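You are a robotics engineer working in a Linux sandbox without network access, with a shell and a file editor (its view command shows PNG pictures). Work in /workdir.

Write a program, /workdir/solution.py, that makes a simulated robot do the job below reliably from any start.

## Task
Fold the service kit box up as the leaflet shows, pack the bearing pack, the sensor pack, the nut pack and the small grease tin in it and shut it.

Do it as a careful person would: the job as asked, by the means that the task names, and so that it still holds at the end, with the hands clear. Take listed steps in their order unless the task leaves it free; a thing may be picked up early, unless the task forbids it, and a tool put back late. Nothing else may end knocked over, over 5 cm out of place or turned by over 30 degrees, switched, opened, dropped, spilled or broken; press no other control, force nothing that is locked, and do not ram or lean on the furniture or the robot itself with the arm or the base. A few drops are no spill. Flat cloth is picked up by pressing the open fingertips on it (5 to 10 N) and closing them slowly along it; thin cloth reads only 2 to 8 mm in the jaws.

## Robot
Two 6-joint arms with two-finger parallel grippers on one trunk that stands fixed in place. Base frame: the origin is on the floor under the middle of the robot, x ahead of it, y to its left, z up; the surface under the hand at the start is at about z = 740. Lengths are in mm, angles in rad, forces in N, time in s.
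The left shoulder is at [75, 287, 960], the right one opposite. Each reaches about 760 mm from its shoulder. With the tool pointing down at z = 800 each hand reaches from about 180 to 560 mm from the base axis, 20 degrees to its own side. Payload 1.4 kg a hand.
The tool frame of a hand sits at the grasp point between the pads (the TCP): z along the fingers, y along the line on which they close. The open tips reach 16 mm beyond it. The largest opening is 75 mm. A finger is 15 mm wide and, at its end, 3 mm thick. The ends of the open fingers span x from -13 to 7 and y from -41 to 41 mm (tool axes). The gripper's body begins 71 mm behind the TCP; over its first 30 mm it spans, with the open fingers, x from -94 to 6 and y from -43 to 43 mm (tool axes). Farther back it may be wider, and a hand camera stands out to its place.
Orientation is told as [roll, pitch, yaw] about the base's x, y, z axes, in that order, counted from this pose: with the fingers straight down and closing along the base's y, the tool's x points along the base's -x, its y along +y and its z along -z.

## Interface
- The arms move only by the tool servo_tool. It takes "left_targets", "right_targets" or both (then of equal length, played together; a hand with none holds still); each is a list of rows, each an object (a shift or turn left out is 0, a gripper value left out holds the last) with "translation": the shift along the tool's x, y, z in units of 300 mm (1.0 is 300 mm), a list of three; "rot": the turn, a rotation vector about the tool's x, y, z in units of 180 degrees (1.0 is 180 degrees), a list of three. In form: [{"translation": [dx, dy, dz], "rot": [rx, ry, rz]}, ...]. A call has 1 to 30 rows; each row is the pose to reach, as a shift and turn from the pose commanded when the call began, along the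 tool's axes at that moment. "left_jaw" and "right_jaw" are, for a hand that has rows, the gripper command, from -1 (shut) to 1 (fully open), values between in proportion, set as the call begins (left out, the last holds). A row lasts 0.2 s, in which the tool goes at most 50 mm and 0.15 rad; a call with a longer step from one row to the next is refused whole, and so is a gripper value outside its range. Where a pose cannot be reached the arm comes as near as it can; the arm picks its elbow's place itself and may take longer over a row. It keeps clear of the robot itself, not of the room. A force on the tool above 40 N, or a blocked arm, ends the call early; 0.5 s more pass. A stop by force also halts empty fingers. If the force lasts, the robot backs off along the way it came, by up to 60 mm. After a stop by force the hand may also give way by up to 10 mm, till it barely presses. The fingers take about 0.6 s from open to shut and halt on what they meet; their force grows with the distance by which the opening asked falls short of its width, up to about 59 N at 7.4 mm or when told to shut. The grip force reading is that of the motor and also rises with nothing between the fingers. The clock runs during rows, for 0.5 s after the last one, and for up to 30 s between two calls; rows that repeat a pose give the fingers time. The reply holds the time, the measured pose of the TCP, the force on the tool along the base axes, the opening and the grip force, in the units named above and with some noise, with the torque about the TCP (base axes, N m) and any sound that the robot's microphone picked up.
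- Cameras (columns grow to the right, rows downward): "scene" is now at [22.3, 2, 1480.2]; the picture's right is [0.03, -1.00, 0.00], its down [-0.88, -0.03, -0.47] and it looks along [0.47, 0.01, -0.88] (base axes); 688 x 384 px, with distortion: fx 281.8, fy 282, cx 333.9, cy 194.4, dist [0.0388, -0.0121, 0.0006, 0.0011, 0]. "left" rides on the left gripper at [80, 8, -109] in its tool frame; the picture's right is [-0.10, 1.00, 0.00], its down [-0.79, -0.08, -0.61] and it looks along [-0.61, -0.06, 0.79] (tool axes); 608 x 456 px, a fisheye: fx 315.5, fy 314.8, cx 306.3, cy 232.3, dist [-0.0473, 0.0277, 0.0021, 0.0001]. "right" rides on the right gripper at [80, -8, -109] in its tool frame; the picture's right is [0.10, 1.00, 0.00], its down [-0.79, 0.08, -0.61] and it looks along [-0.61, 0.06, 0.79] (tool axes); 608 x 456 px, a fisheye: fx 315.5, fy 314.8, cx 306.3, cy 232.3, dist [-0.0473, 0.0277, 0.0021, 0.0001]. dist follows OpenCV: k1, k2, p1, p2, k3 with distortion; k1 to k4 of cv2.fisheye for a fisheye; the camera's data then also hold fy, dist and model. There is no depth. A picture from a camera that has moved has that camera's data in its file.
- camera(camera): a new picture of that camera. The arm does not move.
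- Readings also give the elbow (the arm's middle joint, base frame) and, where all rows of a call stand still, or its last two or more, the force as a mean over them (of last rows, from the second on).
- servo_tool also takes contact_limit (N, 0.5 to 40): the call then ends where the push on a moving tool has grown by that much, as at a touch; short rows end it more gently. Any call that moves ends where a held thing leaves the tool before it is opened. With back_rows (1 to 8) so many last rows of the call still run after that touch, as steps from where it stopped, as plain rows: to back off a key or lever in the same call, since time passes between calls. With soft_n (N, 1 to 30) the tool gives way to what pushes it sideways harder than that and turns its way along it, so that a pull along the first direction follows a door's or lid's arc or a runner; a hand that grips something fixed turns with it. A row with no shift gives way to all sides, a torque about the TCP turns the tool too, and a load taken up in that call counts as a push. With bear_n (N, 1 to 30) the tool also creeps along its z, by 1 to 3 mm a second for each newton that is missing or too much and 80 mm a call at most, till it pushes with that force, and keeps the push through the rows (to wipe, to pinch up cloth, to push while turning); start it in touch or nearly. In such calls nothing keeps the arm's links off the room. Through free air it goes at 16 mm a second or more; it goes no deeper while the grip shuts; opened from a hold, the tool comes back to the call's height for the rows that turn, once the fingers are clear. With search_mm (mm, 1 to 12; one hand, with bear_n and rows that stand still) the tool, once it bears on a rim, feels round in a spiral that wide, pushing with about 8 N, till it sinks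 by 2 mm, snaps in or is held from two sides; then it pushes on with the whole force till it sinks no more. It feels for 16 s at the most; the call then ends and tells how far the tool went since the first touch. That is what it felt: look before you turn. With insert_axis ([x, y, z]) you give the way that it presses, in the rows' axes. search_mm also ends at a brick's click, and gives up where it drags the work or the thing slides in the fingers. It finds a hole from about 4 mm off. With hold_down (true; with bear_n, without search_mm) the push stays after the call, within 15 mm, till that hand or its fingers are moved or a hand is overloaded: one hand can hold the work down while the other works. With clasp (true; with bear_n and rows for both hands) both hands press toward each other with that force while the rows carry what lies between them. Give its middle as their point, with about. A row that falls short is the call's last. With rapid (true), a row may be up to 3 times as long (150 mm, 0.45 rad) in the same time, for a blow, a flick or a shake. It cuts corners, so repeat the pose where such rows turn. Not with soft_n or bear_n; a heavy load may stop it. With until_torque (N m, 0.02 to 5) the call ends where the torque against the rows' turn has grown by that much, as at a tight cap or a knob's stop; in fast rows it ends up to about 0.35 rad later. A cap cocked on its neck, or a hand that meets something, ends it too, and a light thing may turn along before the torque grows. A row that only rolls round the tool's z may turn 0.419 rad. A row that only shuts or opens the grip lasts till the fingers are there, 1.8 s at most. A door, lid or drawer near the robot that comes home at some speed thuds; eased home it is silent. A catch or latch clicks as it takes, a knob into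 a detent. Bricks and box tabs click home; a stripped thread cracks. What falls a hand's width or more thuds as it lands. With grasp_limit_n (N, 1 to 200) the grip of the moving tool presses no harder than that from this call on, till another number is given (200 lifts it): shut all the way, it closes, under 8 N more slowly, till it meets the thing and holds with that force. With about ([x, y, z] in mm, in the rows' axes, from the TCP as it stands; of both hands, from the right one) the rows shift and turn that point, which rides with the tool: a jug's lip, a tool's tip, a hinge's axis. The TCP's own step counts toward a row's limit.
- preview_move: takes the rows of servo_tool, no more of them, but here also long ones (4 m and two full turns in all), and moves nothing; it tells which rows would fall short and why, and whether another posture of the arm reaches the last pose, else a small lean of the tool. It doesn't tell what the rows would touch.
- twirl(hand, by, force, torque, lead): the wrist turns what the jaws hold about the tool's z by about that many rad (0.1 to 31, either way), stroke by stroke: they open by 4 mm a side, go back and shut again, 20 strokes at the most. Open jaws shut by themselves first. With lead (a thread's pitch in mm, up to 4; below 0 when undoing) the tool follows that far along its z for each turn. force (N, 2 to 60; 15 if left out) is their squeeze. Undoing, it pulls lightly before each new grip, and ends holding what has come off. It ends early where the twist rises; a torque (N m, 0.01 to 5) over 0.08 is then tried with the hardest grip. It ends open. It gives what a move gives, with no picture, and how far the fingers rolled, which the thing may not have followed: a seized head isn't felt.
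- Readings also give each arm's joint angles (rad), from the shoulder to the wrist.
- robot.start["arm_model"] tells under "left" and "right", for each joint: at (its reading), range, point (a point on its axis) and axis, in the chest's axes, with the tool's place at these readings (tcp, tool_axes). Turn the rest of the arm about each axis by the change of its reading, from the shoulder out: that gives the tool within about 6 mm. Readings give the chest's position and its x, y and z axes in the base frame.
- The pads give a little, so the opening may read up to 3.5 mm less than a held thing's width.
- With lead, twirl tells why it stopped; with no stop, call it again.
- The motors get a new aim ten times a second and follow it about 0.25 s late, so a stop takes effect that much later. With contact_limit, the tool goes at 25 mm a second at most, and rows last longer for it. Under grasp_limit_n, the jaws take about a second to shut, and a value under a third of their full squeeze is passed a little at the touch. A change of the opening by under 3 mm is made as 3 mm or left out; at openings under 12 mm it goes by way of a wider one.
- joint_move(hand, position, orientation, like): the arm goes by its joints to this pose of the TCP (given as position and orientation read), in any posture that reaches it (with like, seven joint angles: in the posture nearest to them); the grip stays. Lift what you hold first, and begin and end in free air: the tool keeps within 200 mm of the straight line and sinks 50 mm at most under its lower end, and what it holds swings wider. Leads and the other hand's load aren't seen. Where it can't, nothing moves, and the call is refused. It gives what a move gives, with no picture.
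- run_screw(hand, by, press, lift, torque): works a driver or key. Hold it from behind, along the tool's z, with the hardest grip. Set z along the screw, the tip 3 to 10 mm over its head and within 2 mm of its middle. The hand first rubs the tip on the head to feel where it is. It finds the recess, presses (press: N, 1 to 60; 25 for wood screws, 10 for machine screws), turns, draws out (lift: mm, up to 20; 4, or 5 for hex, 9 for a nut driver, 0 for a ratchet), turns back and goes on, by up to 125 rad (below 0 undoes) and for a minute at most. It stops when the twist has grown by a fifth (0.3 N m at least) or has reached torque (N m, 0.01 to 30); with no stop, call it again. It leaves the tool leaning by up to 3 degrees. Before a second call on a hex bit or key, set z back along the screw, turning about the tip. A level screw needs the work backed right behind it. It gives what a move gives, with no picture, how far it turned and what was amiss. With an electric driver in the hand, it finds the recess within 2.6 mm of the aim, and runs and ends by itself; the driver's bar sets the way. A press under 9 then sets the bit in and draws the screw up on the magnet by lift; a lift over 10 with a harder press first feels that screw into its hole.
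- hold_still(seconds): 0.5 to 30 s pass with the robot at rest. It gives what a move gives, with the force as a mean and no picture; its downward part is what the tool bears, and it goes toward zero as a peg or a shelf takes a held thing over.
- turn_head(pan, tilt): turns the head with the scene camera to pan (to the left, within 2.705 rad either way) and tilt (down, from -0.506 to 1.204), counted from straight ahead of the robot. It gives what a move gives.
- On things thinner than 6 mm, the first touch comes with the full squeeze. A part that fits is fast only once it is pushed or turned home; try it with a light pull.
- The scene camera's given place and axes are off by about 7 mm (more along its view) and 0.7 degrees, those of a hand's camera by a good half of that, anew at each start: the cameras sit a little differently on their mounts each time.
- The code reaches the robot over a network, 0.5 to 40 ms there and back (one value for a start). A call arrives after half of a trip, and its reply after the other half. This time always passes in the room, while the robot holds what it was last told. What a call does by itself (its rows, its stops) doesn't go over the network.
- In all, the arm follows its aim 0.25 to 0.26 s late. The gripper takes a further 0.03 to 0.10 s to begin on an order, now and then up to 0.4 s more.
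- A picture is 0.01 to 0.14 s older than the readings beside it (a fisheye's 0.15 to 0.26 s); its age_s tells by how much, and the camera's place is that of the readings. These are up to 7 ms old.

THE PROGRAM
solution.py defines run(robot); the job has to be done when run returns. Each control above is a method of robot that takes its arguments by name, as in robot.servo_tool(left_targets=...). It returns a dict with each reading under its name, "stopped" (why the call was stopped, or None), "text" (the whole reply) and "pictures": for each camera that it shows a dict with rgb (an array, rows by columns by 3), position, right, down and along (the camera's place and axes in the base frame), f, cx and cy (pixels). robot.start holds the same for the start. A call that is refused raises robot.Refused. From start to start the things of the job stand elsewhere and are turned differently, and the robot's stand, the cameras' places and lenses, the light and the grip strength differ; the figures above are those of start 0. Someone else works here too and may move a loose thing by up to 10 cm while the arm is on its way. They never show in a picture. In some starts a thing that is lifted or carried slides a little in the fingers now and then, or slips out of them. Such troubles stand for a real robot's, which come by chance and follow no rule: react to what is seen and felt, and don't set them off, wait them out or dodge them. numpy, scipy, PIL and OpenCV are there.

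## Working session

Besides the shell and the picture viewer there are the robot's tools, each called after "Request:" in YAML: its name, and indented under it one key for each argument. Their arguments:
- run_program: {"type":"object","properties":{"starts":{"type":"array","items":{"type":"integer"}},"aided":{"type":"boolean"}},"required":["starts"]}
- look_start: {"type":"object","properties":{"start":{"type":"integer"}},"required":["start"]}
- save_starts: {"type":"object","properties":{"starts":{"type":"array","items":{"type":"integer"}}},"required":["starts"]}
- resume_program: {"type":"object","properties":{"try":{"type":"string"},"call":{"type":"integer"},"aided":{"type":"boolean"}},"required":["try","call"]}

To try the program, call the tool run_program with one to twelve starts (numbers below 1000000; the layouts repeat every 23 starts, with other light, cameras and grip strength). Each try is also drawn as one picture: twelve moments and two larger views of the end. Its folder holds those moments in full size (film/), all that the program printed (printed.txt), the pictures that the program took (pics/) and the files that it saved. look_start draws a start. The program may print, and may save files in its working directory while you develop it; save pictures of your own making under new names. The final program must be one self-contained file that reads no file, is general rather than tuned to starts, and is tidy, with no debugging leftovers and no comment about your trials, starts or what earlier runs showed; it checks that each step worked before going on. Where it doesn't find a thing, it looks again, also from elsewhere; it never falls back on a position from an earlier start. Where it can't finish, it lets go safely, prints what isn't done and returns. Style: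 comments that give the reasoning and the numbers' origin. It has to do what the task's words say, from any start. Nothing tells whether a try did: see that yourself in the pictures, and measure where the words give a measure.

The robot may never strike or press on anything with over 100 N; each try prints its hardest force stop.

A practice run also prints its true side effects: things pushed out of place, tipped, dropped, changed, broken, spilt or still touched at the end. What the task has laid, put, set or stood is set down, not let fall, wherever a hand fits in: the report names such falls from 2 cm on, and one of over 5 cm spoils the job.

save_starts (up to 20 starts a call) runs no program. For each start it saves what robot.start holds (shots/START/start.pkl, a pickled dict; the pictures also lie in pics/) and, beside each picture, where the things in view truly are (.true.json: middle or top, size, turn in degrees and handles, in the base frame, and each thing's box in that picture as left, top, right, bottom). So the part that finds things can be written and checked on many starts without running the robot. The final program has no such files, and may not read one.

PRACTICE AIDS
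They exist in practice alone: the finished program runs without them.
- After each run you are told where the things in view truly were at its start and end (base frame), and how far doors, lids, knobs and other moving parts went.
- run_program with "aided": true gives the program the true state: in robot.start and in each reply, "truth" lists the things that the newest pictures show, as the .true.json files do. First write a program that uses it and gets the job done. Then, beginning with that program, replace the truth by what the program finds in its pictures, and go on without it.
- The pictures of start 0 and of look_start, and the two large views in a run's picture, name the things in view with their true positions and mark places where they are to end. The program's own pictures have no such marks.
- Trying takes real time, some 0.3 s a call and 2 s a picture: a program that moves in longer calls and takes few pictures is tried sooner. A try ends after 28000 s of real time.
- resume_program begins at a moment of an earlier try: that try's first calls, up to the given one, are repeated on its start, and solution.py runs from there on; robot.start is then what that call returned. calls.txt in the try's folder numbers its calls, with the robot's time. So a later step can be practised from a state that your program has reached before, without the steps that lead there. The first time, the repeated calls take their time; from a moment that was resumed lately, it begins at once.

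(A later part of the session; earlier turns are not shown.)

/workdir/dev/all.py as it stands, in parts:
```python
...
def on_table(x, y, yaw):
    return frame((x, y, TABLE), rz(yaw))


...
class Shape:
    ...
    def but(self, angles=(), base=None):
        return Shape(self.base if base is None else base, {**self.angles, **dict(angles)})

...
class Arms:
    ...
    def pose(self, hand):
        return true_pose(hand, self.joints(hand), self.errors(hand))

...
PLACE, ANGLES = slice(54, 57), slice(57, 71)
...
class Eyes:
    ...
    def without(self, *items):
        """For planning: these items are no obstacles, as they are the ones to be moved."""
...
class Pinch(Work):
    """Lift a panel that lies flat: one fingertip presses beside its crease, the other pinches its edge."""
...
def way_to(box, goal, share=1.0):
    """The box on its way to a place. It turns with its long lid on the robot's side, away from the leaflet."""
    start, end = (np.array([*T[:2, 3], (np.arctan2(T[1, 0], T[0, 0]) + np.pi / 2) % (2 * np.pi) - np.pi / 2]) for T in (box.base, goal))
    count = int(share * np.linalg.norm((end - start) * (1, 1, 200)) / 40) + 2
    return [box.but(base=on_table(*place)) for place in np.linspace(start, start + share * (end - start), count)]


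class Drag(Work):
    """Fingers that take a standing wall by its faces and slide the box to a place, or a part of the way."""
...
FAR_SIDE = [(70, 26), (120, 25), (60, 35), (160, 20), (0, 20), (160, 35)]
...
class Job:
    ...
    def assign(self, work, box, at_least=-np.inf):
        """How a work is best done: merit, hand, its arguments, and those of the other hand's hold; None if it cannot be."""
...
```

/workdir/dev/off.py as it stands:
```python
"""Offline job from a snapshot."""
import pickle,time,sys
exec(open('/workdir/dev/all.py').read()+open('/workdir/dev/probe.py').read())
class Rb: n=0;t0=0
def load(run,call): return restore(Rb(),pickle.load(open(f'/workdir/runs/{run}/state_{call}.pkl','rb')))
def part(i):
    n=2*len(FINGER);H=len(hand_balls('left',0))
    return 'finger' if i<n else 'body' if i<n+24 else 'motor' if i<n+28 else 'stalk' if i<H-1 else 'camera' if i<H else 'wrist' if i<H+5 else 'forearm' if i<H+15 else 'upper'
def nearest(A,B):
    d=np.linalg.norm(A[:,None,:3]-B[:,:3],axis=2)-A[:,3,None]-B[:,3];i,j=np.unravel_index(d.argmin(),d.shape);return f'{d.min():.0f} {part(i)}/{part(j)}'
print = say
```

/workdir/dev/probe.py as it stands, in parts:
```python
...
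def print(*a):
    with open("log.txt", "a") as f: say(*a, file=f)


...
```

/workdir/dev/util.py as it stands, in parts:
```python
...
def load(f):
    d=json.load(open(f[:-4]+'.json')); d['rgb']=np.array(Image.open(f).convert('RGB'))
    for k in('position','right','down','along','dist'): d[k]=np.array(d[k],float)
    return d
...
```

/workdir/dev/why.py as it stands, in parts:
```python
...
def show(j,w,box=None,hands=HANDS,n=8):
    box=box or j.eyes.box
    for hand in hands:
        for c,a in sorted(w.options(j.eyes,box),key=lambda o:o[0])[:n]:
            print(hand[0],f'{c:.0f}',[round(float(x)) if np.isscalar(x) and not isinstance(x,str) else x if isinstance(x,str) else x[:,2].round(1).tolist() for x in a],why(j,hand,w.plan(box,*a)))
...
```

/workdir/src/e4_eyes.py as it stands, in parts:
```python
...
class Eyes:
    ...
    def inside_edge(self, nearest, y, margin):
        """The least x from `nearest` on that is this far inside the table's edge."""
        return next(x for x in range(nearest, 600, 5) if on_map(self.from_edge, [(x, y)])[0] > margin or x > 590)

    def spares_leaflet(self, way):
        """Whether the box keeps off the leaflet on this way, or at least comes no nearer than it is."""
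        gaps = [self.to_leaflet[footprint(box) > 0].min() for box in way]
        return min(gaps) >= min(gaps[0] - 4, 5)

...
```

Request:
resume_program:
  try: "131_start167"
  call: 74
  aided: true

```text
start 167: the program ran to its end; ended at 317 s after 100 calls; force stops 0; side effects: none; picture: runs/134_start167/film.png
truly, at the start (base frame, mm): service kit box middle [352.0, 119.0, 741.0], turned -23.0 degrees; bearing pack middle [320.0, -295.0, 749.0], turned -26.0 degrees; service kit box inside top [353.0, 120.0, 743.0], turned -23.0 degrees; sensor pack middle [506.0, -277.0, 749.0], turned -168.0 degrees; nut pack middle [530.0, -92.0, 749.0], turned 151.0 degrees; small grease tin middle [407.0, -209.0, 749.0], turned -59.0 degrees; service kit box front wall middle [312.0, 24.0, 741.0], turned to -0.0 degrees (shut 90.0, open 0.0); service kit box wall top middle [301.0, -2.0, 741.0], turned to -0.0 degrees (shut 90.0, open 0.0); service kit box left front ear middle [204.0, 70.0, 741.0], turned to -0.0 degrees (shut 90.0, open 0.0); service kit box inner wall middle [289.0, -28.0, 741.0], turned to -0.0 degrees (shut 90.0, open 0.0); service kit box left side middle [244.0, 165.0, 741.0], turned to 0.0 degrees (shut 90.0, open 0.0); service kit box right front ear middle [419.0, -22.0, 741.0], turned to -0.0 degrees (shut 90.0, open 0.0); service kit box right side middle [460.0, 73.0, 741.0], turned to 0.0 degrees (shut 90.0, open 0.0); service kit box back wall middle [392.0, 213.0, 741.0], turned to -0.0 degrees (shut 90.0, open 0.0); service kit box left back ear middle [284.0, 258.0, 741.0], turned to 0.0 degrees (shut 90.0, open 0.0); service kit box right back ear middle [500.0, 166.0, 741.0], turned to 0.0 degrees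 (shut 90.0, open 0.0)
truly, at the end (base frame, mm): service kit box middle [379.0, 73.0, 742.0], turned 0.0 degrees; bearing pack middle [320.0, -295.0, 749.0], turned -26.0 degrees; service kit box inside top [379.0, 75.0, 743.0], turned 0.0 degrees; sensor pack middle [506.0, -277.0, 749.0], turned -168.0 degrees; nut pack middle [564.0, -215.0, 749.0], turned -180.0 degrees; small grease tin middle [405.0, -293.0, 749.0], turned 137.0 degrees; service kit box back wall middle [379.0, 176.0, 742.0], turned to -0.3 degrees (shut 90.0, open 0.0); service kit box left back ear middle [262.0, 174.0, 742.0], turned to 0.4 degrees (shut 90.0, open 0.0); service kit box lid middle [378.0, 273.0, 741.0], turned to 0.2 degrees (shut 90.0, open 0.0); service kit box left lid wing middle [272.0, 275.0, 742.0], turned to 0.2 degrees (shut 90.0, open 0.0); service kit box right back ear middle [476.0, 176.0, 767.0], turned to -1.1 degrees (shut 90.0, open 0.0); service kit box left side middle [262.0, 73.0, 742.0], turned to 0.2 degrees (shut 90.0, open 0.0); service kit box right lid wing middle [485.0, 277.0, 742.0], turned to 0.0 degrees (shut 90.0, open 0.0); service kit box right side middle [476.0, 74.0, 767.0], turned to 78.8 degrees (shut 90.0, open 0.0); service kit box lid flap middle [378.0, 365.0, 742.0], turned to 0.0 degrees (shut 90.0, open 0.0); service kit box inner wall middle [381.0, -86.0, 742.0], turned to -0.0 degrees (shut 90.0, open 0.0)
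truly, parts that move: service kit box front wall turns from 90 (shut) to 0 (open) degrees: -0 at the start, -0 to 0.2 on the way, 0.2 at the end; service kit box wall top turns from 90 (shut) to 0 (open) degrees: -0 at the start, -0 to -0 on the way, -0 at the end; service kit box left front ear turns from 90 (shut) to 0 (open) degrees: -0 at the start, -0 to 0.2 on the way, 0.2 at the end; service kit box inner wall turns from 90 (shut) to 0 (open) degrees: -0 at the start, -0 to -0 on the way, -0 at the end; service kit box left side turns from 90 (shut) to 0 (open) degrees: 0 at the start, 0 to 0.2 on the way, 0.2 at the end; service kit box right front ear turns from 90 (shut) to 0 (open) degrees: -0 at the start, -8.7 to -0 on the way, -1.1 at the end; service kit box right side turns from 90 (shut) to 0 (open) degrees: 0 at the start, 0 to 138.8 on the way, 78.8 at the end; service kit box back wall turns from 90 (shut) to 0 (open) degrees: -0 at the start, -0.4 to 0.4 on the way, -0.3 at the end
FAILED Defeat('the arms have no way to do the pinch of the side-') 
end call 174 317s real 260s cpu 120s
```

```bash
cd /workdir; cat runs/134_start167/log.txt | cut -c1-220 | head -60; sed -n 150,232p src/g_job.py
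```

```text
-- advance call 74 138s real 0s box [341.9 113.5 336.6]
-- carry call 74 138s real 2s box [341.9 113.5 336.6]
== carry nut pack: right z [ 0.   0.3 -1. ] [518.7 -96.7] -> [ 540. -180.  740.] call 74
grasp 152s call 81  | r [ 250.3 -119.6    3.5] want [ 249.4 -120.2    3.6] F [-1.7 -0.8  1.7] w 39.5 9.5
down 161s call 88  | r [ 299.7 -190.8    2.4] want [ 300.6 -188.9    2.6] F [-1.3 -0.9  4.4] w 39.5 10.9
== drag of the box: right -16 ['side+', 0, -1, -30, 0] None call 92
-- advance call 108 186s real 51s box [360.7  97.8  -8.6]
-- carry call 108 186s real 57s box [360.7  97.8  -8.6]
== carry small grease tin: right z [ 0.  0. -1.] [ 396.7 -213.3] -> [ 400. -260.  740.] call 108
grasp 209s call 115  | r [  81.3 -299.5    3.4] want [  81.1 -300.8    3.6] F [0.9 0.2 1.2] w 42.2 11.5
down 220s call 122  | r [  90.  -348.3    2.4] want [  91.1 -348.1    2.6] F [-0.6  0.   5.1] w 42.2 11.5
-- carry call 126 223s real 85s box [360.1  97.9  -8.6]
== carry nut pack: right z [ 0.  -0.3 -1. ] [ 535.1 -181.6] -> [ 560. -220.  740.] call 126
grasp 235s call 133  | r [ 223.3 -247.5    3.2] want [ 220.9 -248.3    3.6] F [ 0.1 -0.6  1.6] w 39.5 12.0
down 244s call 140  | r [ 242.2 -280.9    2.7] want [ 244.7 -280.     2.6] F [-0.6 -1.4  4.2] w 39.5 11.5
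  #11 r 247s 55/63 d[ 0.5 -0.6 -0.8] e[-6 -4 -1] w-=-1?(0)
== drag of the box: right -40 ['side+', -40, -1, -30, 0] None call 144
  #13 r 251s 99/102 d[ 0.7 -0.5 -0.4] e[-7 -4 -0] w-=0
-- advance call 157 265s real 123s box [375.1  69.   -0.2]
-- carry call 157 265s real 148s box [375.1  69.   -0.2]
== carry small grease tin: right z [ 0.  0. -1.] [ 397.8 -258. ] -> [ 400. -300.  740.] call 157
grasp 305s call 164  | r [  25.8 -327.6    3.3] want [  26.2 -327.     3.6] F [-0.6 -0.2 -0.2] w 41.8 12.2
down 314s call 170  | r [  26.5 -367.6    2.7] want [  28.1 -368.6    2.6] F [-1.2  0.6  4. ] w 41.8 11.9
-- advance call 174 317s real 181s box [374.6  68.9  -0. ]
            if item.packed:
                item.pose = eyes.box.base @ inverse(before.base) @ item.pose
        self.watch_items()

    def worth_of(self, goal, judge, at_least):
        """The merit that `judge` finds at a place, if the box can be dragged toward it."""
        box, drag = self.eyes.box, Drag(goal)
        choice = self.eyes.spares_leaflet(way_to(box, goal)) and judge(box.but(base=goal), at_least)
        if not choice or self.assign(drag, box) is None:
            return -np.inf
        # A place at which no hand could still hold the box can only be come near to: it is the last resort.
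        return choice[0] - 50 * (self.assign(drag, box.but(base=goal)) is None)

    def place_for(self, good_places, judge, merit=-np.inf):
        """A place for the box at which `judge` finds a way of more than this merit; None if there is none."""
        eyes, best, tried, patience = self.eyes, None, set(), time.process_time() + 300
        # The arms are cramped nearer than x = 405: the box goes there only to keep off the leaflet.
        for places, nearest in product((good_places, ELSEWHERE), (405, 370, 335)):
            for y, yaw in places:
                x = eyes.inside_edge(nearest, y, 100)
                if (best is None or merit < 2 * ENOUGH) and (x, y, yaw) not in tried and time.process_time() < patience:
                    tried.add((x, y, yaw))
                    goal = on_table(x, y, np.radians(yaw))
                    with eyes.without(*eyes.items.values()):
                        worth = self.worth_of(goal, judge, merit)
                    if worth > merit:
                        merit, best = worth, goal
        return best

    def move_box(self, goal):
        eyes = self.eyes
        taken = np.any([footprint(box) for box in way_to(eyes.box, goal)], 0)
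        if not self.locked:
            # The flat front's corners, 203 mm from the floor's middle, will swing about all the places in FRONT.
            taken |= np.hypot(MAP[..., 0] - goal[0, 3], np.minimum(MAP[..., 1] - FRONT[0][0], 0)) < 203
        room = distance_to(taken) - 20
        for item in eyes.items.values():
            if item.pose is None:
                self.find_item(item)
        for item in sorted(eyes.items.values(), key=lambda item: item.pose[1, 3]):
            while not item.packed and on_map(room, apply(item.pose, item.rim(0))).min() < -8:
                if not self.put_aside(item, room):
                    break          # the room is generous, and with the box elsewhere the item may be easier to reach
        for _ in range(4):
            drag = Drag(goal)
            choice = self.assign(drag, eyes.box)
            if choice is None:
                return          # the next step is planned from where the box has got to
            self.carry_out(drag, *choice)
            shift, angle = separation(goal, eyes.box.base)
            if shift < 12 and angle < 0.08:
                return

    def advance(self, works):
        """Do the one of these works that suits best as the box lies, or else move the box for the first."""
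        box, placing = self.eyes.box, f"placing for the {works[0]}"
        choices = [(self.assign(work, box), work) for work in works]
        choice, work = max(choices, key=lambda entry: entry[0][0] if entry[0] else -np.inf)
        merit = choice[0] if choice else -np.inf
        if max(box.angles[side] for side in SIDES) < 55:
            # As yet there is no wall to drag it by. Its near side is best reached well inside the table's edge.
            if merit < 4 * self.attempts[str(work)] and self.attempts["slide of the box"] < 10:
                slide = Slide(on_table(self.eyes.inside_edge(420, 160, 205), 160, 0 if box.base[0, 0] > 0 else np.pi))
                stroke = self.assign(slide, box)
                if stroke is not None:
                    return self.carry_out(slide, *stroke)
        elif merit < ENOUGH * max(2 * self.attempts[str(work)] - 1, 1) and self.attempts[placing] < (4 if choice else 8):
            # The oftener a work has failed, the more is a better place worth the move.
            place = self.place_for(works[0].places, partial(self.assign, works[0]), merit + ENOUGH)
            if place is not None:
                self.attempts[placing] += 1
                return self.move_box(place)
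        if choice is not None:
            return self.carry_out(work, *choice)
        # What the last work has done may have been misread.
        if not self.review(self.earlier):
            raise Defeat(f"the arms have no way to do the {works[0]}")
        self.earlier = {}

    def folds_left(self):
        """The works that may come next, by the leaflet's steps and the angles that the creases have kept."""
        angle = self.eyes.box.angles
```

View /workdir/runs/134_start167/film.png

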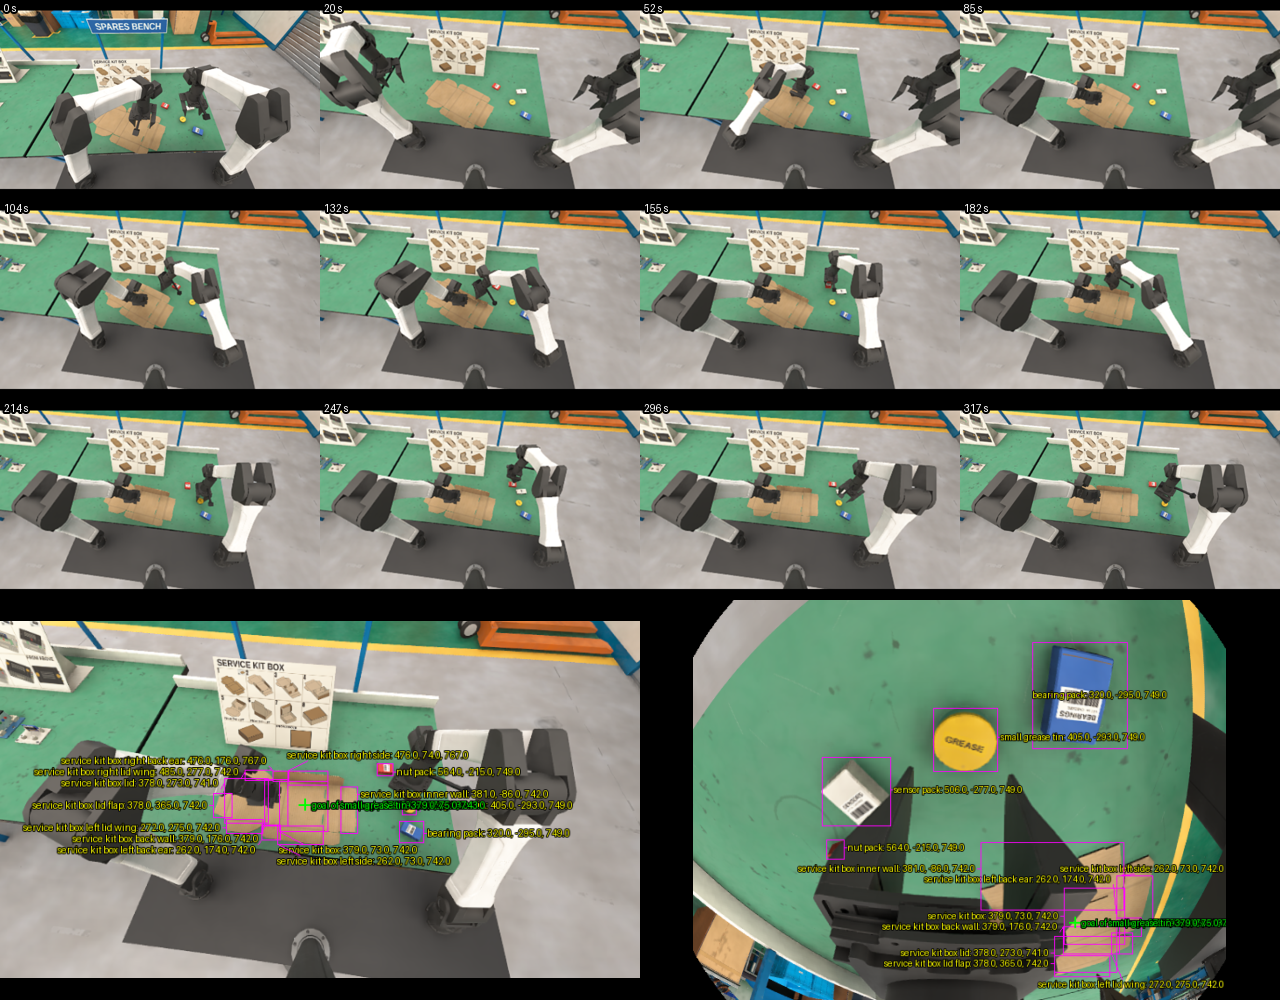

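```bash
cd /workdir; cat dev/why.py; ls runs/134_start167/*.pkl; sed -n 1,25p src/g_job.py; sed -n 100,152p src/g_job.py
```

```text
from off import *
def why(j,hand,steps,other=None):
    s=j.space;worst=(99,);wc=(99,)
    for i,st in enumerate(steps):
        q,aim,room=s.postures(hand,st.key)
        r=[np.minimum(q-Q_LOW,Q_HIGH-q),np.minimum(aim-Q_LOW,Q_HIGH-aim)+.04,.5-abs(aim-q)]
        k=np.unravel_index(np.argmin(r),(3,6))
        if 100*room-4<worst[0]: worst=(100*room-4,i,'qag'[k[0]]+str(k[1]+1))
        if room<0: continue
        c=s.clearance(hand,q,st.key.pose,st.opening,st.box,st.touching,other);ca=self_clearance(arm_balls(hand,aim,st.opening),other);cs=self_clearance(arm_balls(hand,q,st.opening),other)
        og=j.eyes.other_gaps(arm_balls(hand,q,st.opening,st.key.pose))
        if min(c,ca)<wc[0]: wc=(min(c,ca),i,'aim' if ca<c else 'self' if cs==c else 'other '+part(og.argmin()) if og.min()-8<=c+0.1 else 'box')
    return f'reach {worst[0]:.0f}@{worst[1:]} clear {wc[0]:.0f}@{wc[1:]}'
def show(j,w,box=None,hands=HANDS,n=8):
    box=box or j.eyes.box
    for hand in hands:
        for c,a in sorted(w.options(j.eyes,box),key=lambda o:o[0])[:n]:
            print(hand[0],f'{c:.0f}',[round(float(x)) if np.isscalar(x) and not isinstance(x,str) else x if isinstance(x,str) else x[:,2].round(1).tolist() for x in a],why(j,hand,w.plan(box,*a)))
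if __name__=='__main__':
    j=load(sys.argv[1],int(sys.argv[2]))
    print(j.eyes.belief.mean[PLACE]*(1,1,.2865),{n:(None if i.pose is None else i.pose[:2,3].round()) for n,i in j.eyes.items.items()})
    show(j,eval(sys.argv[3]),None,sys.argv[4].split(','),int(sys.argv[5]))
runs/134_start167/log.pkl
runs/134_start167/start.pkl
runs/134_start167/state_108.pkl
runs/134_start167/state_126.pkl
runs/134_start167/state_157.pkl
runs/134_start167/state_174.pkl
runs/134_start167/state_74.pkl


# ---------------------------------------------------------------- the job

# Where the box may be put for a work: y and yaw (degrees), the best first. Worked out from the arms' reach and
# joint limits, so that one place serves as many works in a row as can be.
FAR_SIDE = [(70, 26), (120, 25), (60, 35), (160, 20), (0, 20), (160, 35)]
FRONT = [(55, -12), (45, -22), (20, -10), (20, -22), (65, -24), (0, 0), (60, -34), (-20, -10)]
FAR_WING = [(30, 20), (0, 28), (60, 28), (0, 10), (30, 38)]
NEAR_WING = [(20, -10), (0, 0), (0, -20), (40, 10)]
BACK = [(30, 10), (90, 15), (110, 5)]
LID = [(30, 10), (30, 20), (0, 0), (80, 0), (30, -15)]
PACKING = [(-40, -10), (0, 0), (-80, -10), (80, 10), (140, 10)]
ELSEWHERE = [(y, yaw) for yaw in (0, 15, -15, 32, -32) for y in (0, 70, -50, 140)]
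ENOUGH = 5                         # the merit from which a work is done where the box lies


class Job:
    def __init__(self, robot):
        self.robot, self.eyes = robot, Eyes(robot)
        self.arms = self.eyes.arms
        self.space = Space(self.arms, self.eyes)
        self.surveyed = self.locked = self.seated = False
        self.risen = 0                   # degrees of the inner wall's first fold, reckoned from the pinches that held
        self.attempts = Counter()
            eyes.expect(guesses)
            self.inspect("left")
        return bool(guesses)

    def assign(self, work, box, at_least=-np.inf):
        """How a work is best done: merit, hand, its arguments, and those of the other hand's hold; None if it cannot be."""
        space, plan = self.space, partial(work.plan, box)
        failed = self.attempts[str(work)] > 0 and not isinstance(work, Drag)
        options = dict.fromkeys(HANDS, self.varied(work.options(self.eyes, box), failed))
        choices = {hand: space.choose(hand, options[hand], plan, None, at_least) for hand in HANDS}
        for _ in range(8):
            hand = max(HANDS, key=lambda hand: choices[hand][2] if choices[hand] else -np.inf)
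            if choices[hand] is None:
                break
            steps, arguments, merit = choices[hand]
            if work.spots is None:
                return merit, hand, arguments, None
            holds, meanwhile = work.holds(self.eyes, box, steps, OTHER[hand])
            hold = space.choose(OTHER[hand], holds, partial(work.hold_plan, box), space.swept(hand, meanwhile))
            if hold is not None:
                return merit, hand, arguments, hold[1]
            options[hand] = [option for option in options[hand] if option[1] is not arguments]
            choices[hand] = space.choose(hand, options[hand], plan, None, at_least)
        return None

    def carry_out(self, work, merit, hand, arguments, hold):
        space, eyes, other = self.space, self.eyes, OTHER[hand]
        print(f"== {work}: {hand} {merit:.0f}", [(a if isinstance(a, str) else round(a)) if np.isscalar(a) else (a[:, 2] if a.ndim > 1 else a).round(1).tolist() for a in arguments], hold and hold[0], f"call {self.robot.n}")  # DEV
        self.count(str(work), 24 if isinstance(work, Drag) else 12)
        before, begun = eyes.box, False
        try:
            if hold is None:
                space.make_room(hand, work.plan(before, *arguments))
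            else:
                space.make_room(other, work.hold_plan(before, *hold))
                space.perform(other, space.approach(other, work.hold_plan, hold))
            steps, begun = space.approach(hand, work.plan, arguments), True
            if not work.act(space, hand, steps):
                raise Trouble("the hand was stopped")
        except Trouble as trouble:
            print(f"{work}: {trouble}")
            work.give_up(space, hand)
        if hold is not None:
            space.withdraw(other, 80)          # from the floor to well above the walls
        if begun:
            self.earlier = before.angles
            eyes.expect(work.outcome(before), steps[-1].box.base if isinstance(work, Drag) else None)
        self.locked, self.seated, self.risen = self.locked or work.locked, self.seated or work.seated, self.risen + work.gain
        self.inspect(*((hand,) if hold is None else (other, hand)))
        for item in eyes.items.values():
            if item.packed:
                item.pose = eyes.box.base @ inverse(before.base) @ item.pose
        self.watch_items()
```

```bash
cd /workdir; grep -n "class \|def " src/f_fold.py | head -60; sed -n '/^class Work/,/^class Sweep/p' src/f_fold.py
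```

```text
18:def extent(name, far):
25:def edge_spots(name):
31:def across(elevation, sign, lean=0):
36:def against(key, way, box, names, opening=0):
48:def flank_slope(R, outward):
55:def polar(radius, angle):
60:def stages(start, end, step):
64:def push(box, name, along, R, effort=1.0, finger=0.0):
97:def push_plan(box, name, top, along, R, finger=0.0):
105:class Work:
114:    def __init__(self, name, places=()):
117:    def __str__(self):
120:    def holds(self, eyes, box, steps, hand):
127:    def hold_plan(self, box, spot, R, boxes):
134:    def act(self, space, hand, steps):
137:    def give_up(self, space, hand):
141:class Pinch(Work):
146:    def __init__(self, name, places=(), risen=0):
150:    def length(self):
153:    def options(self, eyes, box):
163:    def plan(self, box, along, sign, lean, top):
172:        def step(z, tilt, opening, press=0, inward=0.0, **manner):
186:    def act(self, space, hand, steps):
193:    def outcome(self, box):
197:class Sweep(Work):
201:    def __init__(self, name, places=()):
207:    def options(self, eyes, box):
212:    def plan(self, box, along, R):
220:    def outcome(self, box):
228:class Hoist(Work):
232:    def options(self, eyes, box):
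236:    def plan(self, box, top, along, sign, lean):
239:        def step(angle, opening, pull=0, **manner):
249:    def outcome(self, box):
253:class Twist(Work):
256:    def options(self, eyes, box):
260:    def plan(self, box, top, sign, lean, upright):
265:        def step(shape, angle, opening, **manner):
277:    def outcome(self, box):
281:class Roll(Work):
284:    def options(self, eyes, box):
287:    def plan(self, box, along, sign):
292:        def on_wall(front, top, over):
297:        def step(front, top, over, force, tilt=36, opening=wide):
315:        def seat(lean, height, press, opening=10, grip=8):
322:    def act(self, space, hand, steps):
340:    def outcome(self, box):
346:class Seat(Work):
350:    def options(self, eyes, box):
355:    def plan(self, box, along, lean, roll):
361:    def act(self, space, hand, steps):
373:    def outcome(self, box):
377:class Lift(Work):
382:    def options(self, eyes, box):
385:    def plan(self, box, top, slip, inward):
388:        def step(angle, opening, pull=0, **manner):
402:    def outcome(self, box):
406:class Stand(Work):
410:    def options(self, eyes, box):
415:    def plan(self, box, backward, along, sign, lean):
class Work:
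    """An operation on the box.

    Its options are pairs of a cost and the arguments of one way to plan it. `places` are where the box may be
    put for it, the best first: y and yaw (degrees) at which the arms' reach and joint limits allow it.
    """
    spots = HOLDING_SPOTS
    locked, seated, gain = False, False, 0          # what no picture shows: a work sets them when it has heard or felt it

    def __init__(self, name, places=()):
        self.name, self.places = name, places

    def __str__(self):
        return f"{type(self).__name__.lower()} of the {self.name}"

    def holds(self, eyes, box, steps, hand):
        """The options of the hand that holds the box down meanwhile, and the steps that it has to leave room for."""
        boxes = [step.box for step in steps[::max(len(steps) // 3, 1)] + steps[-1:]]
        return [(cost + extra, (spot, R, boxes)) for name, extra, spot in self.spots
                if all(later.lies_flat(name) for later in boxes) and on_map(eyes.from_edge, apply(box.base, [(*spot, 0)]))[0] > 20
                for cost, R in leanings(np.eye(4), (0.5, SIGN[hand], 0), 30)], steps

    def hold_plan(self, box, spot, R, boxes):
        """Shut fingertips pressing on a panel that lies on the table."""
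        key = key_at(box.base, (*spot, CARD + 1), box.base[:3, :3].T @ R, force=(0, 0, -20))
        flat = [name for name in PANELS if boxes[0].lies_flat(name)] + ["table"]
        return ([Step(key.shifted(-65 * R[:, 2]), 0, box)] + [Step(key.shifted(z * UP), 0, box, flat) for z in (6, 2, -2)] +
                [Step(key.pushing((0, 0, -10)), 0, box, flat, weighs=True)] + [Step(key, 0, later, flat) for later in boxes])

    def act(self, space, hand, steps):
        return space.perform(hand, steps)

    def give_up(self, space, hand):
        space.withdraw(hand)


class Pinch(Work):
    """Lift a panel that lies flat: one fingertip presses beside its crease, the other pinches its edge."""
    spots = None
    IDLE = 21                      # each degree that the hand tilts beyond this adds one to the fold that stays

    def __init__(self, name, places=(), risen=0):
        super().__init__(name, places)
        self.tops = [(abs(risen + top - 38) * 1.5, top) for top in (38, 33, 28, 23) if risen + top - self.IDLE < 27]

    def length(self):
        return PANELS[self.name].length + (PANELS["inner"].length if self.name == "top" else 0)

    def options(self, eyes, box):
        options = []
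        for cost, along in edge_spots(self.name):
            crease, edge, beyond = on_map(eyes.from_edge, apply(box.crease(self.name, along), [(x, 0, 0) for x in (-5, self.length(), self.length() + 12)]))
            # The outer fingertip must not catch on the table's edge: it stands on the table, or the card overhangs.
            risk = 6 * max(12 - max(beyond, -edge), 0)
            options += [(cost + risk + abs(lean) + extra, (along, sign, lean, top)) for sign in (1, -1)
                        for lean in (0, -15, 15, -30, 30) for extra, top in self.tops if crease > 10]
        return options

    def plan(self, box, along, sign, lean, top):
        name = self.name
        C, start = box.crease(name, along), box.angles[name] + (box.angles["inner"] if name == "top" else 0)
        corner = -6 * np.sign(lean)
        lead = max(start, 0) + 4.5           # by this the panel is ahead of the line between the fingertips
        span = self.length() * cos(lead)
        weight = 26 if start < 8 else 20
        touching = ["table", PANELS[name].parent] + with_children(name)

        def step(z, tilt, opening, press=0, inward=0.0, **manner):
            inward *= np.clip((35 - tilt) / 20, 0, 1) * (1 if start < 8 else 0.6)
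            key = key_at(C, (-5, 0, z), across(90 + tilt, sign, lean), (corner, -sign * opening / 2, TIP), (-inward * press, 0, -press))
            return Step(key, opening, box.but({name: tilt + lead}), touching, **manner)

        wide = span + 14
        steps = [step(40, -4.5, wide), step(17, -4.5, wide, exact=True), step(7, -4.5, wide), step(0, -4.5, wide, 1, speed=12),
                 step(0, -4.5, wide, 14, speed=12, weighs=True), step(0, -4.5, wide, weight, speed=12),
                 step(0, -4.5, wide, weight, 0.31, speed=12), step(0, -4.5, span + 2, weight, 0.31, grip=11)]
        steps += [step(0, tilt, span + 1, weight, 0.31, grip=11, spin=5) for tilt in np.linspace(-4.5, top, 4)[1:]]
        steps[-1].hold = 8
        steps += [Step(steps[-1].key.pushing((0, 0, -press)), 75, steps[-1].box, touching) for press in (10, 0)]
        return steps + [drawn_out(steps[-1], 50, box)]

    def act(self, space, hand, steps):
        if not space.perform(hand, steps[:-3]):
            return False
        if self.name == "top" and abs(space.arms.opening(hand) - self.length()) < 14:
            self.gain = np.degrees(separation(steps[0].key.pose, steps[-1].key.pose)[1]) - 4.5 - self.IDLE
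        return space.perform(hand, steps[-3:])

    def outcome(self, box):
        return {"inner": (15, 14)} if self.name == "top" else {self.name: (15, 10)}


class Sweep(Work):
```

```bash
cd /workdir/dev; cat > _w.py <<'E'
from why import *
j=load('134_start167',174)
print(j.eyes.belief.mean[PLACE]*(1,1,.2865), j.attempts)
print({n:(None if i.pose is None else i.pose[:2,3].round()) for n,i in j.eyes.items.items()})
print('edge x at y',[(y,j.eyes.inside_edge(100,y,0)) for y in (-100,0,70,140,250)])
for y,yaw in [(55,-12),(45,-22),(20,-10),(0,0),(70,0),(140,0),(70,15),(140,15),(70,32),(70,-15),(70,-32),(140,-15),(140,-32),(-50,0)]:
    print(y,yaw,[(x,bool(j.eyes.spares_leaflet(way_to(j.eyes.box,on_table(x,y,np.radians(yaw)))))) for x in (405,370,335)])
show(j,Pinch('side-'),n=10)
E
time python3 _w.py; sed -n '/def folds_left/,/def is_shut/p' ../src/g_job.py | head -70; grep -n "def spares_leaflet" -A12 ../src/e4_eyes.py; grep -n "def inside_edge" -A8 ../src/e4_eyes.py
```

```text
[374.6  68.9  -0. ] Counter()
{'bearing pack': array([ 310., -300.]), 'sensor pack': array([ 496., -281.]), 'nut pack': array([ 552., -220.]), 'small grease tin': array([ 398., -298.])}
edge x at y [(-100, 190), (0, 190), (70, 195), (140, 195), (250, 195)]
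55 -12 [(405, True), (370, True), (335, True)]
45 -22 [(405, False), (370, True), (335, True)]
20 -10 [(405, True), (370, True), (335, True)]
0 0 [(405, True), (370, True), (335, True)]
70 0 [(405, True), (370, True), (335, True)]
140 0 [(405, True), (370, True), (335, True)]
70 15 [(405, True), (370, True), (335, True)]
140 15 [(405, True), (370, True), (335, True)]
70 32 [(405, True), (370, True), (335, True)]
70 -15 [(405, True), (370, True), (335, True)]
70 -32 [(405, False), (370, False), (335, True)]
140 -15 [(405, False), (370, True), (335, True)]
140 -32 [(405, False), (370, False), (335, True)]
-50 0 [(405, True), (370, True), (335, True)]
l 0 [0, 1, 0, 38] reach -36@(3, 'q6') clear 28@(13, 'box')
l 0 [0, -1, 0, 38] reach 5@(13, 'q4') clear -15@(0, 'self')
l 2 [-47, 1, 0, 38] reach -21@(3, 'q6') clear 7@(11, 'box')
l 2 [-47, -1, 0, 38] reach 11@(10, 'g4') clear -14@(0, 'self')
l 2 [47, 1, 0, 38] reach -48@(3, 'q6') clear 99@()
l 2 [47, -1, 0, 38] reach -5@(13, 'q4') clear -16@(0, 'self')
l 8 [0, 1, 0, 33] reach -36@(3, 'q6') clear 99@()
l 8 [0, -1, 0, 33] reach 16@(10, 'g4') clear -15@(0, 'self')
l 9 [-47, 1, 0, 33] reach -21@(3, 'q6') clear 9@(11, 'box')
l 9 [-47, -1, 0, 33] reach 14@(10, 'g4') clear -14@(0, 'self')
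r 0 [0, 1, 0, 38] reach -84@(13, 'q4') clear -9@(0, 'self')
r 0 [0, -1, 0, 38] reach -60@(3, 'q6') clear 99@()
r 2 [-47, 1, 0, 38] reach -116@(13, 'q4') clear -9@(0, 'self')
r 2 [-47, -1, 0, 38] reach -66@(3, 'q6') clear 99@()
r 2 [47, 1, 0, 38] reach -54@(13, 'q4') clear -9@(0, 'self')
r 2 [47, -1, 0, 38] reach -53@(3, 'q6') clear 99@()
r 8 [0, 1, 0, 33] reach -63@(13, 'q4') clear -9@(0, 'self')
r 8 [0, -1, 0, 33] reach -60@(3, 'q6') clear 99@()
r 9 [-47, 1, 0, 33] reach -95@(13, 'q4') clear -9@(0, 'self')
r 9 [-47, -1, 0, 33] reach -66@(3, 'q6') clear 99@()
    def folds_left(self):
        """The works that may come next, by the leaflet's steps and the angles that the creases have kept."""
        angle = self.eyes.box.angles

        def upright(name, least, places):
            # At 17 degrees an edge is well enough off the table for a finger to push it; 12 may do.
            if angle[name] < (17 if self.attempts[str(Pinch(name))] < 2 else 12):
                return [Pinch(name, places)]
            return [] if angle[name] >= least else [Sweep(name, places)]

        def ear(name, places):
            return [Twist(name, places)] * int(angle[name] < 70)

        def wing(name, places):
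            # A wing that leans out by 12 degrees lands on its side wall; most come to within 5.
            return upright(name, 85 if self.attempts[str(Sweep(name))] < 3 else 81, places)

        if not self.locked:
            # The ears of a side that leans out by 15 degrees stand so high that the inner wall jams on them.
            sides = [work for end in "+-" if max(angle["front ear" + end], angle["back ear" + end]) < 30
                     for work in upright("side" + end, 77, FAR_SIDE)]
            # The inner wall's edge is got off the table before the front ears stand in the gripper's way. A finger needs
            # it 8 degrees up, and from 30 on it buckles. So small an angle may be read 10 degrees too high, or 4 too low.
            seen = angle["front"] + angle["top"] + angle["inner"]
            risen, least = np.clip(self.risen, seen - 10, seen + 4), 8 if max(angle["front ear+"], angle["front ear-"]) > 30 else 15
            edge = [Pinch("top", FAR_SIDE, risen)] * int(risen < least)
            ears = ear("back ear+", FAR_SIDE) + (edge or ear("front ear-", FAR_SIDE) + ear("front ear+", FRONT)) + ear("back ear-", FRONT)
            raising = Hoist if seen > (42 if self.attempts[str(Sweep("front"))] == 0 else 33) else Sweep
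            return sides or ears or [Roll("inner wall", FRONT) if angle["front"] > 27 else raising("front", FRONT)]
        if not self.seated:
            return [Seat("inner wall", FRONT)]
        # Once items lie on the floor, it can hardly be held down for more folding.
        if angle["flap"] > 55 or any(item.packed for item in self.eyes.items.values()):
            return []
        if angle["back"] > 13:
            # Under the lid's weight, a back wall that has stood upright keeps about 40 degrees. Only the shut lid holds it.
            stood = self.attempts[str(Stand("back"))] >= (1 if angle["back"] > 33 else 2)
            return [Bend("flap", LID) if stood else Stand("back", LID)]
        # The wings and the flap can only be got off the table while the lid still lies on it.
        edges = wing("wing-", NEAR_WING) + upright("flap", 13, LID) + wing("wing+", FAR_WING)
        return edges or ear("back ear+", FAR_SIDE) + ear("back ear-", FRONT) or [Lift("back", BACK)]

    def choose_carry(self, item, pose, goals, box, merit=-np.inf):
        """The best way to move an item from a pose to one of the goals: merit, hand, grasp and goal; None if none has this merit."""
        space, best = self.space, None
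        options = self.varied(grasps(item), self.attempts[f"carrying of the {item.name}"] > 2)
        with self.eyes.without(item):
            picks = [(space.ease(hand, pick_plan(box, pose, *grasp)), cost, hand, grasp) for hand in HANDS for cost, grasp in options]
            tried = Counter()
            for ease, cost, hand, grasp in sorted((pick for pick in picks if pick[0] is not None), key=lambda pick: pick[1] - pick[0]):
                # Grasps of the same lean and width lead to the same poses at the goals: two of each kind are enough.
                kind = hand, round(grasp[0].pose[2, 0], 2), grasp[1]
                tried[kind] += 1
                if ease - cost > merit and tried[kind] <= 2:
                    put = space.choose(hand, [(extra + cost, (goal,)) for extra, goal in goals], partial(put_plan, box, pose, *grasp), None, merit)
                    if put is not None:
                        merit = min(put[2], ease - cost)
                        best = merit, hand, grasp, put[1][0]
        return best

    def sight(self, item, hand, plan):
        """Go to where a plan for an item's pose begins and look from there; True if the plan still holds."""
        before, steps = item.pose, plan(item.pose)
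        self.space.make_room(hand, steps)
        self.space.travel(hand, steps[0].key.pose, steps[0].opening)
        self.follow(item, hand)
        item.pose = item.turned_like(before)
        shift, angle = separation(before, item.pose)
        return (shift < 25 and angle < 0.35 and np.allclose(self.arms.key[hand].pose, steps[0].key.pose, atol=5)
                and all(self.arms.joints_for(hand, step.key.pose)[1] > 0.01 for step in plan(item.pose)))
53:    def spares_leaflet(self, way):
54-        """Whether the box keeps off the leaflet on this way, or at least comes no nearer than it is."""
55-        gaps = [self.to_leaflet[footprint(box) > 0].min() for box in way]
56-        return min(gaps) >= min(gaps[0] - 4, 5)
57-
58-    def picture(self, camera):
59-        picture = Picture(camera, self.robot.camera(camera=camera)["pictures"][camera], self.table_colours[camera])
60-        slots = ERRORS[camera]
61-        if camera in HANDS:
62-            # What the arm's model misses changes with the posture: the tool's nudge may wander as the arm moves.
63-            picture.joints = self.arms.joints(camera)
64-            self.belief.loosen(slice(slots.stop - 6, slots.stop), 0.3 + min(np.linalg.norm(picture.joints - self.joints[camera]), 1) * 0.7)
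65-            self.joints[camera] = picture.joints
49:    def inside_edge(self, nearest, y, margin):
50-        """The least x from `nearest` on that is this far inside the table's edge."""
51-        return next(x for x in range(nearest, 600, 5) if on_map(self.from_edge, [(x, y)])[0] > margin or x > 590)
52-
53-    def spares_leaflet(self, way):
54-        """Whether the box keeps off the leaflet on this way, or at least comes no nearer than it is."""
55-        gaps = [self.to_leaflet[footprint(box) > 0].min() for box in way]
56-        return min(gaps) >= min(gaps[0] - 4, 5)
57-
real	0m0.630s
user	0m0.777s
sys	0m0.039s
```

```bash
cd /workdir; sed -n '/^def way_to/,/^class Shut/p' src/f_fold.py; sed -n '/^class Drag/,/^class Shut/p' src/f_fold.py | head -5; grep -n "def way_to" -r src
```

```text
def way_to(box, goal, share=1.0):
    """The box on its way to a place. It turns with its long lid on the robot's side, away from the leaflet."""
    start, end = (np.array([*T[:2, 3], (np.arctan2(T[1, 0], T[0, 0]) + np.pi / 2) % (2 * np.pi) - np.pi / 2]) for T in (box.base, goal))
    count = int(share * np.linalg.norm((end - start) * (1, 1, 200)) / 40) + 2
    return [box.but(base=on_table(*place)) for place in np.linspace(start, start + share * (end - start), count)]


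class Drag(Work):
    """Fingers that take a standing wall by its faces and slide the box to a place, or a part of the way."""
    spots = None

    def __init__(self, goal):
        super().__init__("box")
        self.goal = goal

    def options(self, eyes, box):
        return [(60 * (1 - share) + abs(lean) / 3 + abs(along) / 15, (name, along, sign, lean, share))
                for name in SIDES if box.angles[name] > 55 for along in (0, -40, 40) for sign in (1, -1)
                for lean in (0, -15, 15, -30, 30) for share in (1, 0.6, 0.3)]

    def plan(self, box, name, along, sign, lean, share):
        # Leant inward a little, a loose wall keeps the floor on the table.
        angle = box.angles[name]
        held = np.clip(90, angle, angle + 5)

        def step(shape, angle, opening, lift=0, **manner):
            key = key_at(shape.crease(name, along, angle), (PANELS[name].length - 22, 0, 0), across(0, sign, lean))
            return Step(key.shifted(lift * UP), opening, shape, [name], **manner)

        way = way_to(box, self.goal, share)
        steps = [step(box, angle, 34), step(box, angle, 3, grip=25)] + [step(shape, held, 3, 2, grip=25, spin=20) for shape in way]
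        steps += [step(way[-1], angle, 3, grip=25, spin=20, exact=True), step(way[-1], angle, 26)]
        return [drawn_out(steps[0], 50)] + steps + [drawn_out(steps[-1], 50)]

    def outcome(self, box):
        return {}


class Slide(Drag):
    """Shut fingertips that trail on the table push the flat blank, by its rim, one stroke toward a place."""
    STROKE = 35
    # Spots on the rim: panel, place in the flat blank, and the way into the card.
    RIM = [(name, (s * x, y, 0), (-s, 0, 0)) for end, s in (("+", 1), ("-", -1))
           for name, x, y in (("side" + end, 143, -40), ("side" + end, 143, 50), ("wing" + end, 130, 215), ("inner", 88, -160), ("flap", 76, 292))]
    RIM += [("inner", (0, -183, 0), (0, 1, 0)), ("flap", (-50, 313, 0), (0, -1, 0)), ("flap", (50, 313, 0), (0, -1, 0))]

    def pushed(self, box, spot, way):
        """The blank after a stroke: it slides and turns as if all its friction acted 140 mm from its middle."""
        lever = np.cross(UP, spot - MIDDLE) / 140
        shift = np.linalg.solve(np.eye(3) + np.outer(lever, lever), self.STROKE * way)
        return box.but(base=box.base @ frame(MIDDLE + shift, rz(lever @ shift / 140)) @ frame(-MIDDLE))

    def options(self, eyes, box):
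        options = []
        for name, spot, way in self.RIM:
            spot, way = np.array(spot, float), np.array(way, float)
            shapes = box, self.pushed(box, spot, way)
            # Up to 0.35 rad, its turn matters little.
            before, after = (shift + 200 * max(angle - 0.35, 0) for shift, angle in (separation(shape.base, self.goal) for shape in shapes))
            if (after < before - 6 and box.lies_flat(name) and eyes.spares_leaflet(shapes)
                    and on_map(eyes.from_edge, apply(box.base, [spot - 16 * way, spot + self.STROKE * way])).min() > 12):
                options += [(self.STROKE + after - before + cost, (spot, way, R)) for cost, R in leanings(np.eye(4), -way, 15)
                            if R[:, 2] @ way < 0.01 and R[2, 2] < -0.8 and flank_slope(R, -way) > -28]
        return options

    def plan(self, box, spot, way, R):
        later, touching = self.pushed(box, spot, way), ["table"] + [name for name in PANELS if box.lies_flat(name)]

        def step(far, height, force=(0, 0, 0), **manner):
            return Step(key_at(box.base, spot + far * way + height * UP, R, force=force), 0, later if far > 0 else box, touching, **manner)

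        # The fingertips' flank is 4 mm from their middle. Their rubber drags with as much as presses on it.
        steps = [step(-16, 50), step(-16, 12, exact=True), step(-16, 0, -4 * UP, speed=15)]
        steps += [step(far, 0, 1.8 * way - 3 * UP, speed=15, steer=(turn(box.base, way), np.zeros(3))) for far in stages(-14, self.STROKE - 4, 10)]
        return steps + [step(self.STROKE - 14, 0), step(self.STROKE - 14, 50)]

    def act(self, space, hand, steps):
        if not space.perform(hand, steps[:3]):
            return False
        # The touch tells the table's height, so that the fingertips can go on lightly.
        rise = -space.arms.lag(hand)[2]
        for step in steps[3:]:
            step.key = step.key.shifted(rise * UP).pushing(step.key.force)
        return space.perform(hand, steps[3:])


class Shut(Work):
class Drag(Work):
    """Fingers that take a standing wall by its faces and slide the box to a place, or a part of the way."""
    spots = None

    def __init__(self, goal):
src/f_fold.py:461:def way_to(box, goal, share=1.0):
```

```bash
cd /workdir/dev; cat > _w.py <<'E'
from why import *
import time
j=load('134_start167',174)
box=j.eyes.box
w=Pinch('side-')
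with j.eyes.without(*j.eyes.items.values()):
  for x in (370,390,405,425):
    for y,yaw in FAR_SIDE+[(140,0),(140,15),(70,15),(70,0),(140,32)]:
        g=on_table(x,y,np.radians(yaw))
        sp=bool(j.eyes.spares_leaflet(way_to(box,g)))
        t=time.time()
        c=j.assign(w,box.but(base=g))
        d0=d1=None
        if c:
            d0=j.assign(Drag(g),box);d1=j.assign(Drag(g),box.but(base=g))
        print(x,y,yaw,sp,c and (round(c[0]),c[1]),d0 and (round(d0[0]),d0[1]),d1 and (round(d1[0]),d1[1]),f'{time.time()-t:.1f}s')
E
time python3 _w.py
```

```text
370 70 26 True (21, 'left') None (35, 'left') 1.1s
370 120 25 True (21, 'left') None (35, 'left') 1.1s
370 60 35 True (29, 'left') None (37, 'left') 1.1s
370 160 20 True (-14, 'left') None (28, 'left') 1.4s
370 0 20 True (0, 'left') None (35, 'left') 1.4s
370 160 35 True (27, 'left') None (35, 'left') 1.2s
370 140 0 True None None None 1.1s
370 140 15 True (-18, 'left') None (20, 'left') 1.4s
370 70 15 True (9, 'left') None (20, 'left') 1.2s
370 70 0 True None None None 1.0s
370 140 32 True (26, 'left') None (35, 'left') 1.1s
390 70 26 True (23, 'left') None (24, 'left') 1.0s
390 120 25 True (22, 'left') None (20, 'left') 1.1s
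390 60 35 True (29, 'left') None (35, 'left') 1.1s
390 160 20 True (18, 'left') None (20, 'left') 1.1s
390 0 20 True (15, 'left') None (20, 'left') 1.1s
390 160 35 True (26, 'left') None (35, 'left') 1.1s
390 140 0 True (12, 'left') None None 1.2s
390 140 15 True (18, 'left') None None 1.2s
390 70 15 True (18, 'left') None None 1.1s
390 70 0 True (7, 'left') None None 1.2s
390 140 32 True (24, 'left') None (33, 'left') 1.2s
405 70 26 True (32, 'left') None (20, 'left') 1.0s
405 120 25 True (30, 'left') None (19, 'left') 1.0s
405 60 35 True (42, 'left') None (27, 'left') 1.1s
405 160 20 True (24, 'left') None None 1.1s
405 0 20 True (22, 'left') None None 0.9s
405 160 35 True (32, 'left') None (24, 'left') 1.0s
405 140 0 True (26, 'left') None None 1.0s
405 140 15 True (23, 'left') None None 1.1s
405 70 15 True (26, 'left') None None 1.0s
405 70 0 True (22, 'left') None None 0.9s
405 140 32 True (32, 'left') None (20, 'left') 1.1s
425 70 26 True (29, 'left') None None 1.1s
425 120 25 True (32, 'left') None None 1.1s
425 60 35 True (37, 'left') None (20, 'left') 1.1s
425 160 20 True (29, 'left') None None 1.0s
425 0 20 True (28, 'left') None None 1.0s
425 160 35 False (38, 'left') None (20, 'left') 1.1s
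425 140 0 True (24, 'left') None None 1.0s
425 140 15 True (28, 'left') None None 1.1s
425 70 15 True (28, 'left') None None 1.1s
425 70 0 True (19, 'left') None None 0.9s
425 140 32 True (36, 'left') None (16, 'left') 1.1s
real	0m48.259s
user	0m48.416s
sys	0m0.040s
```

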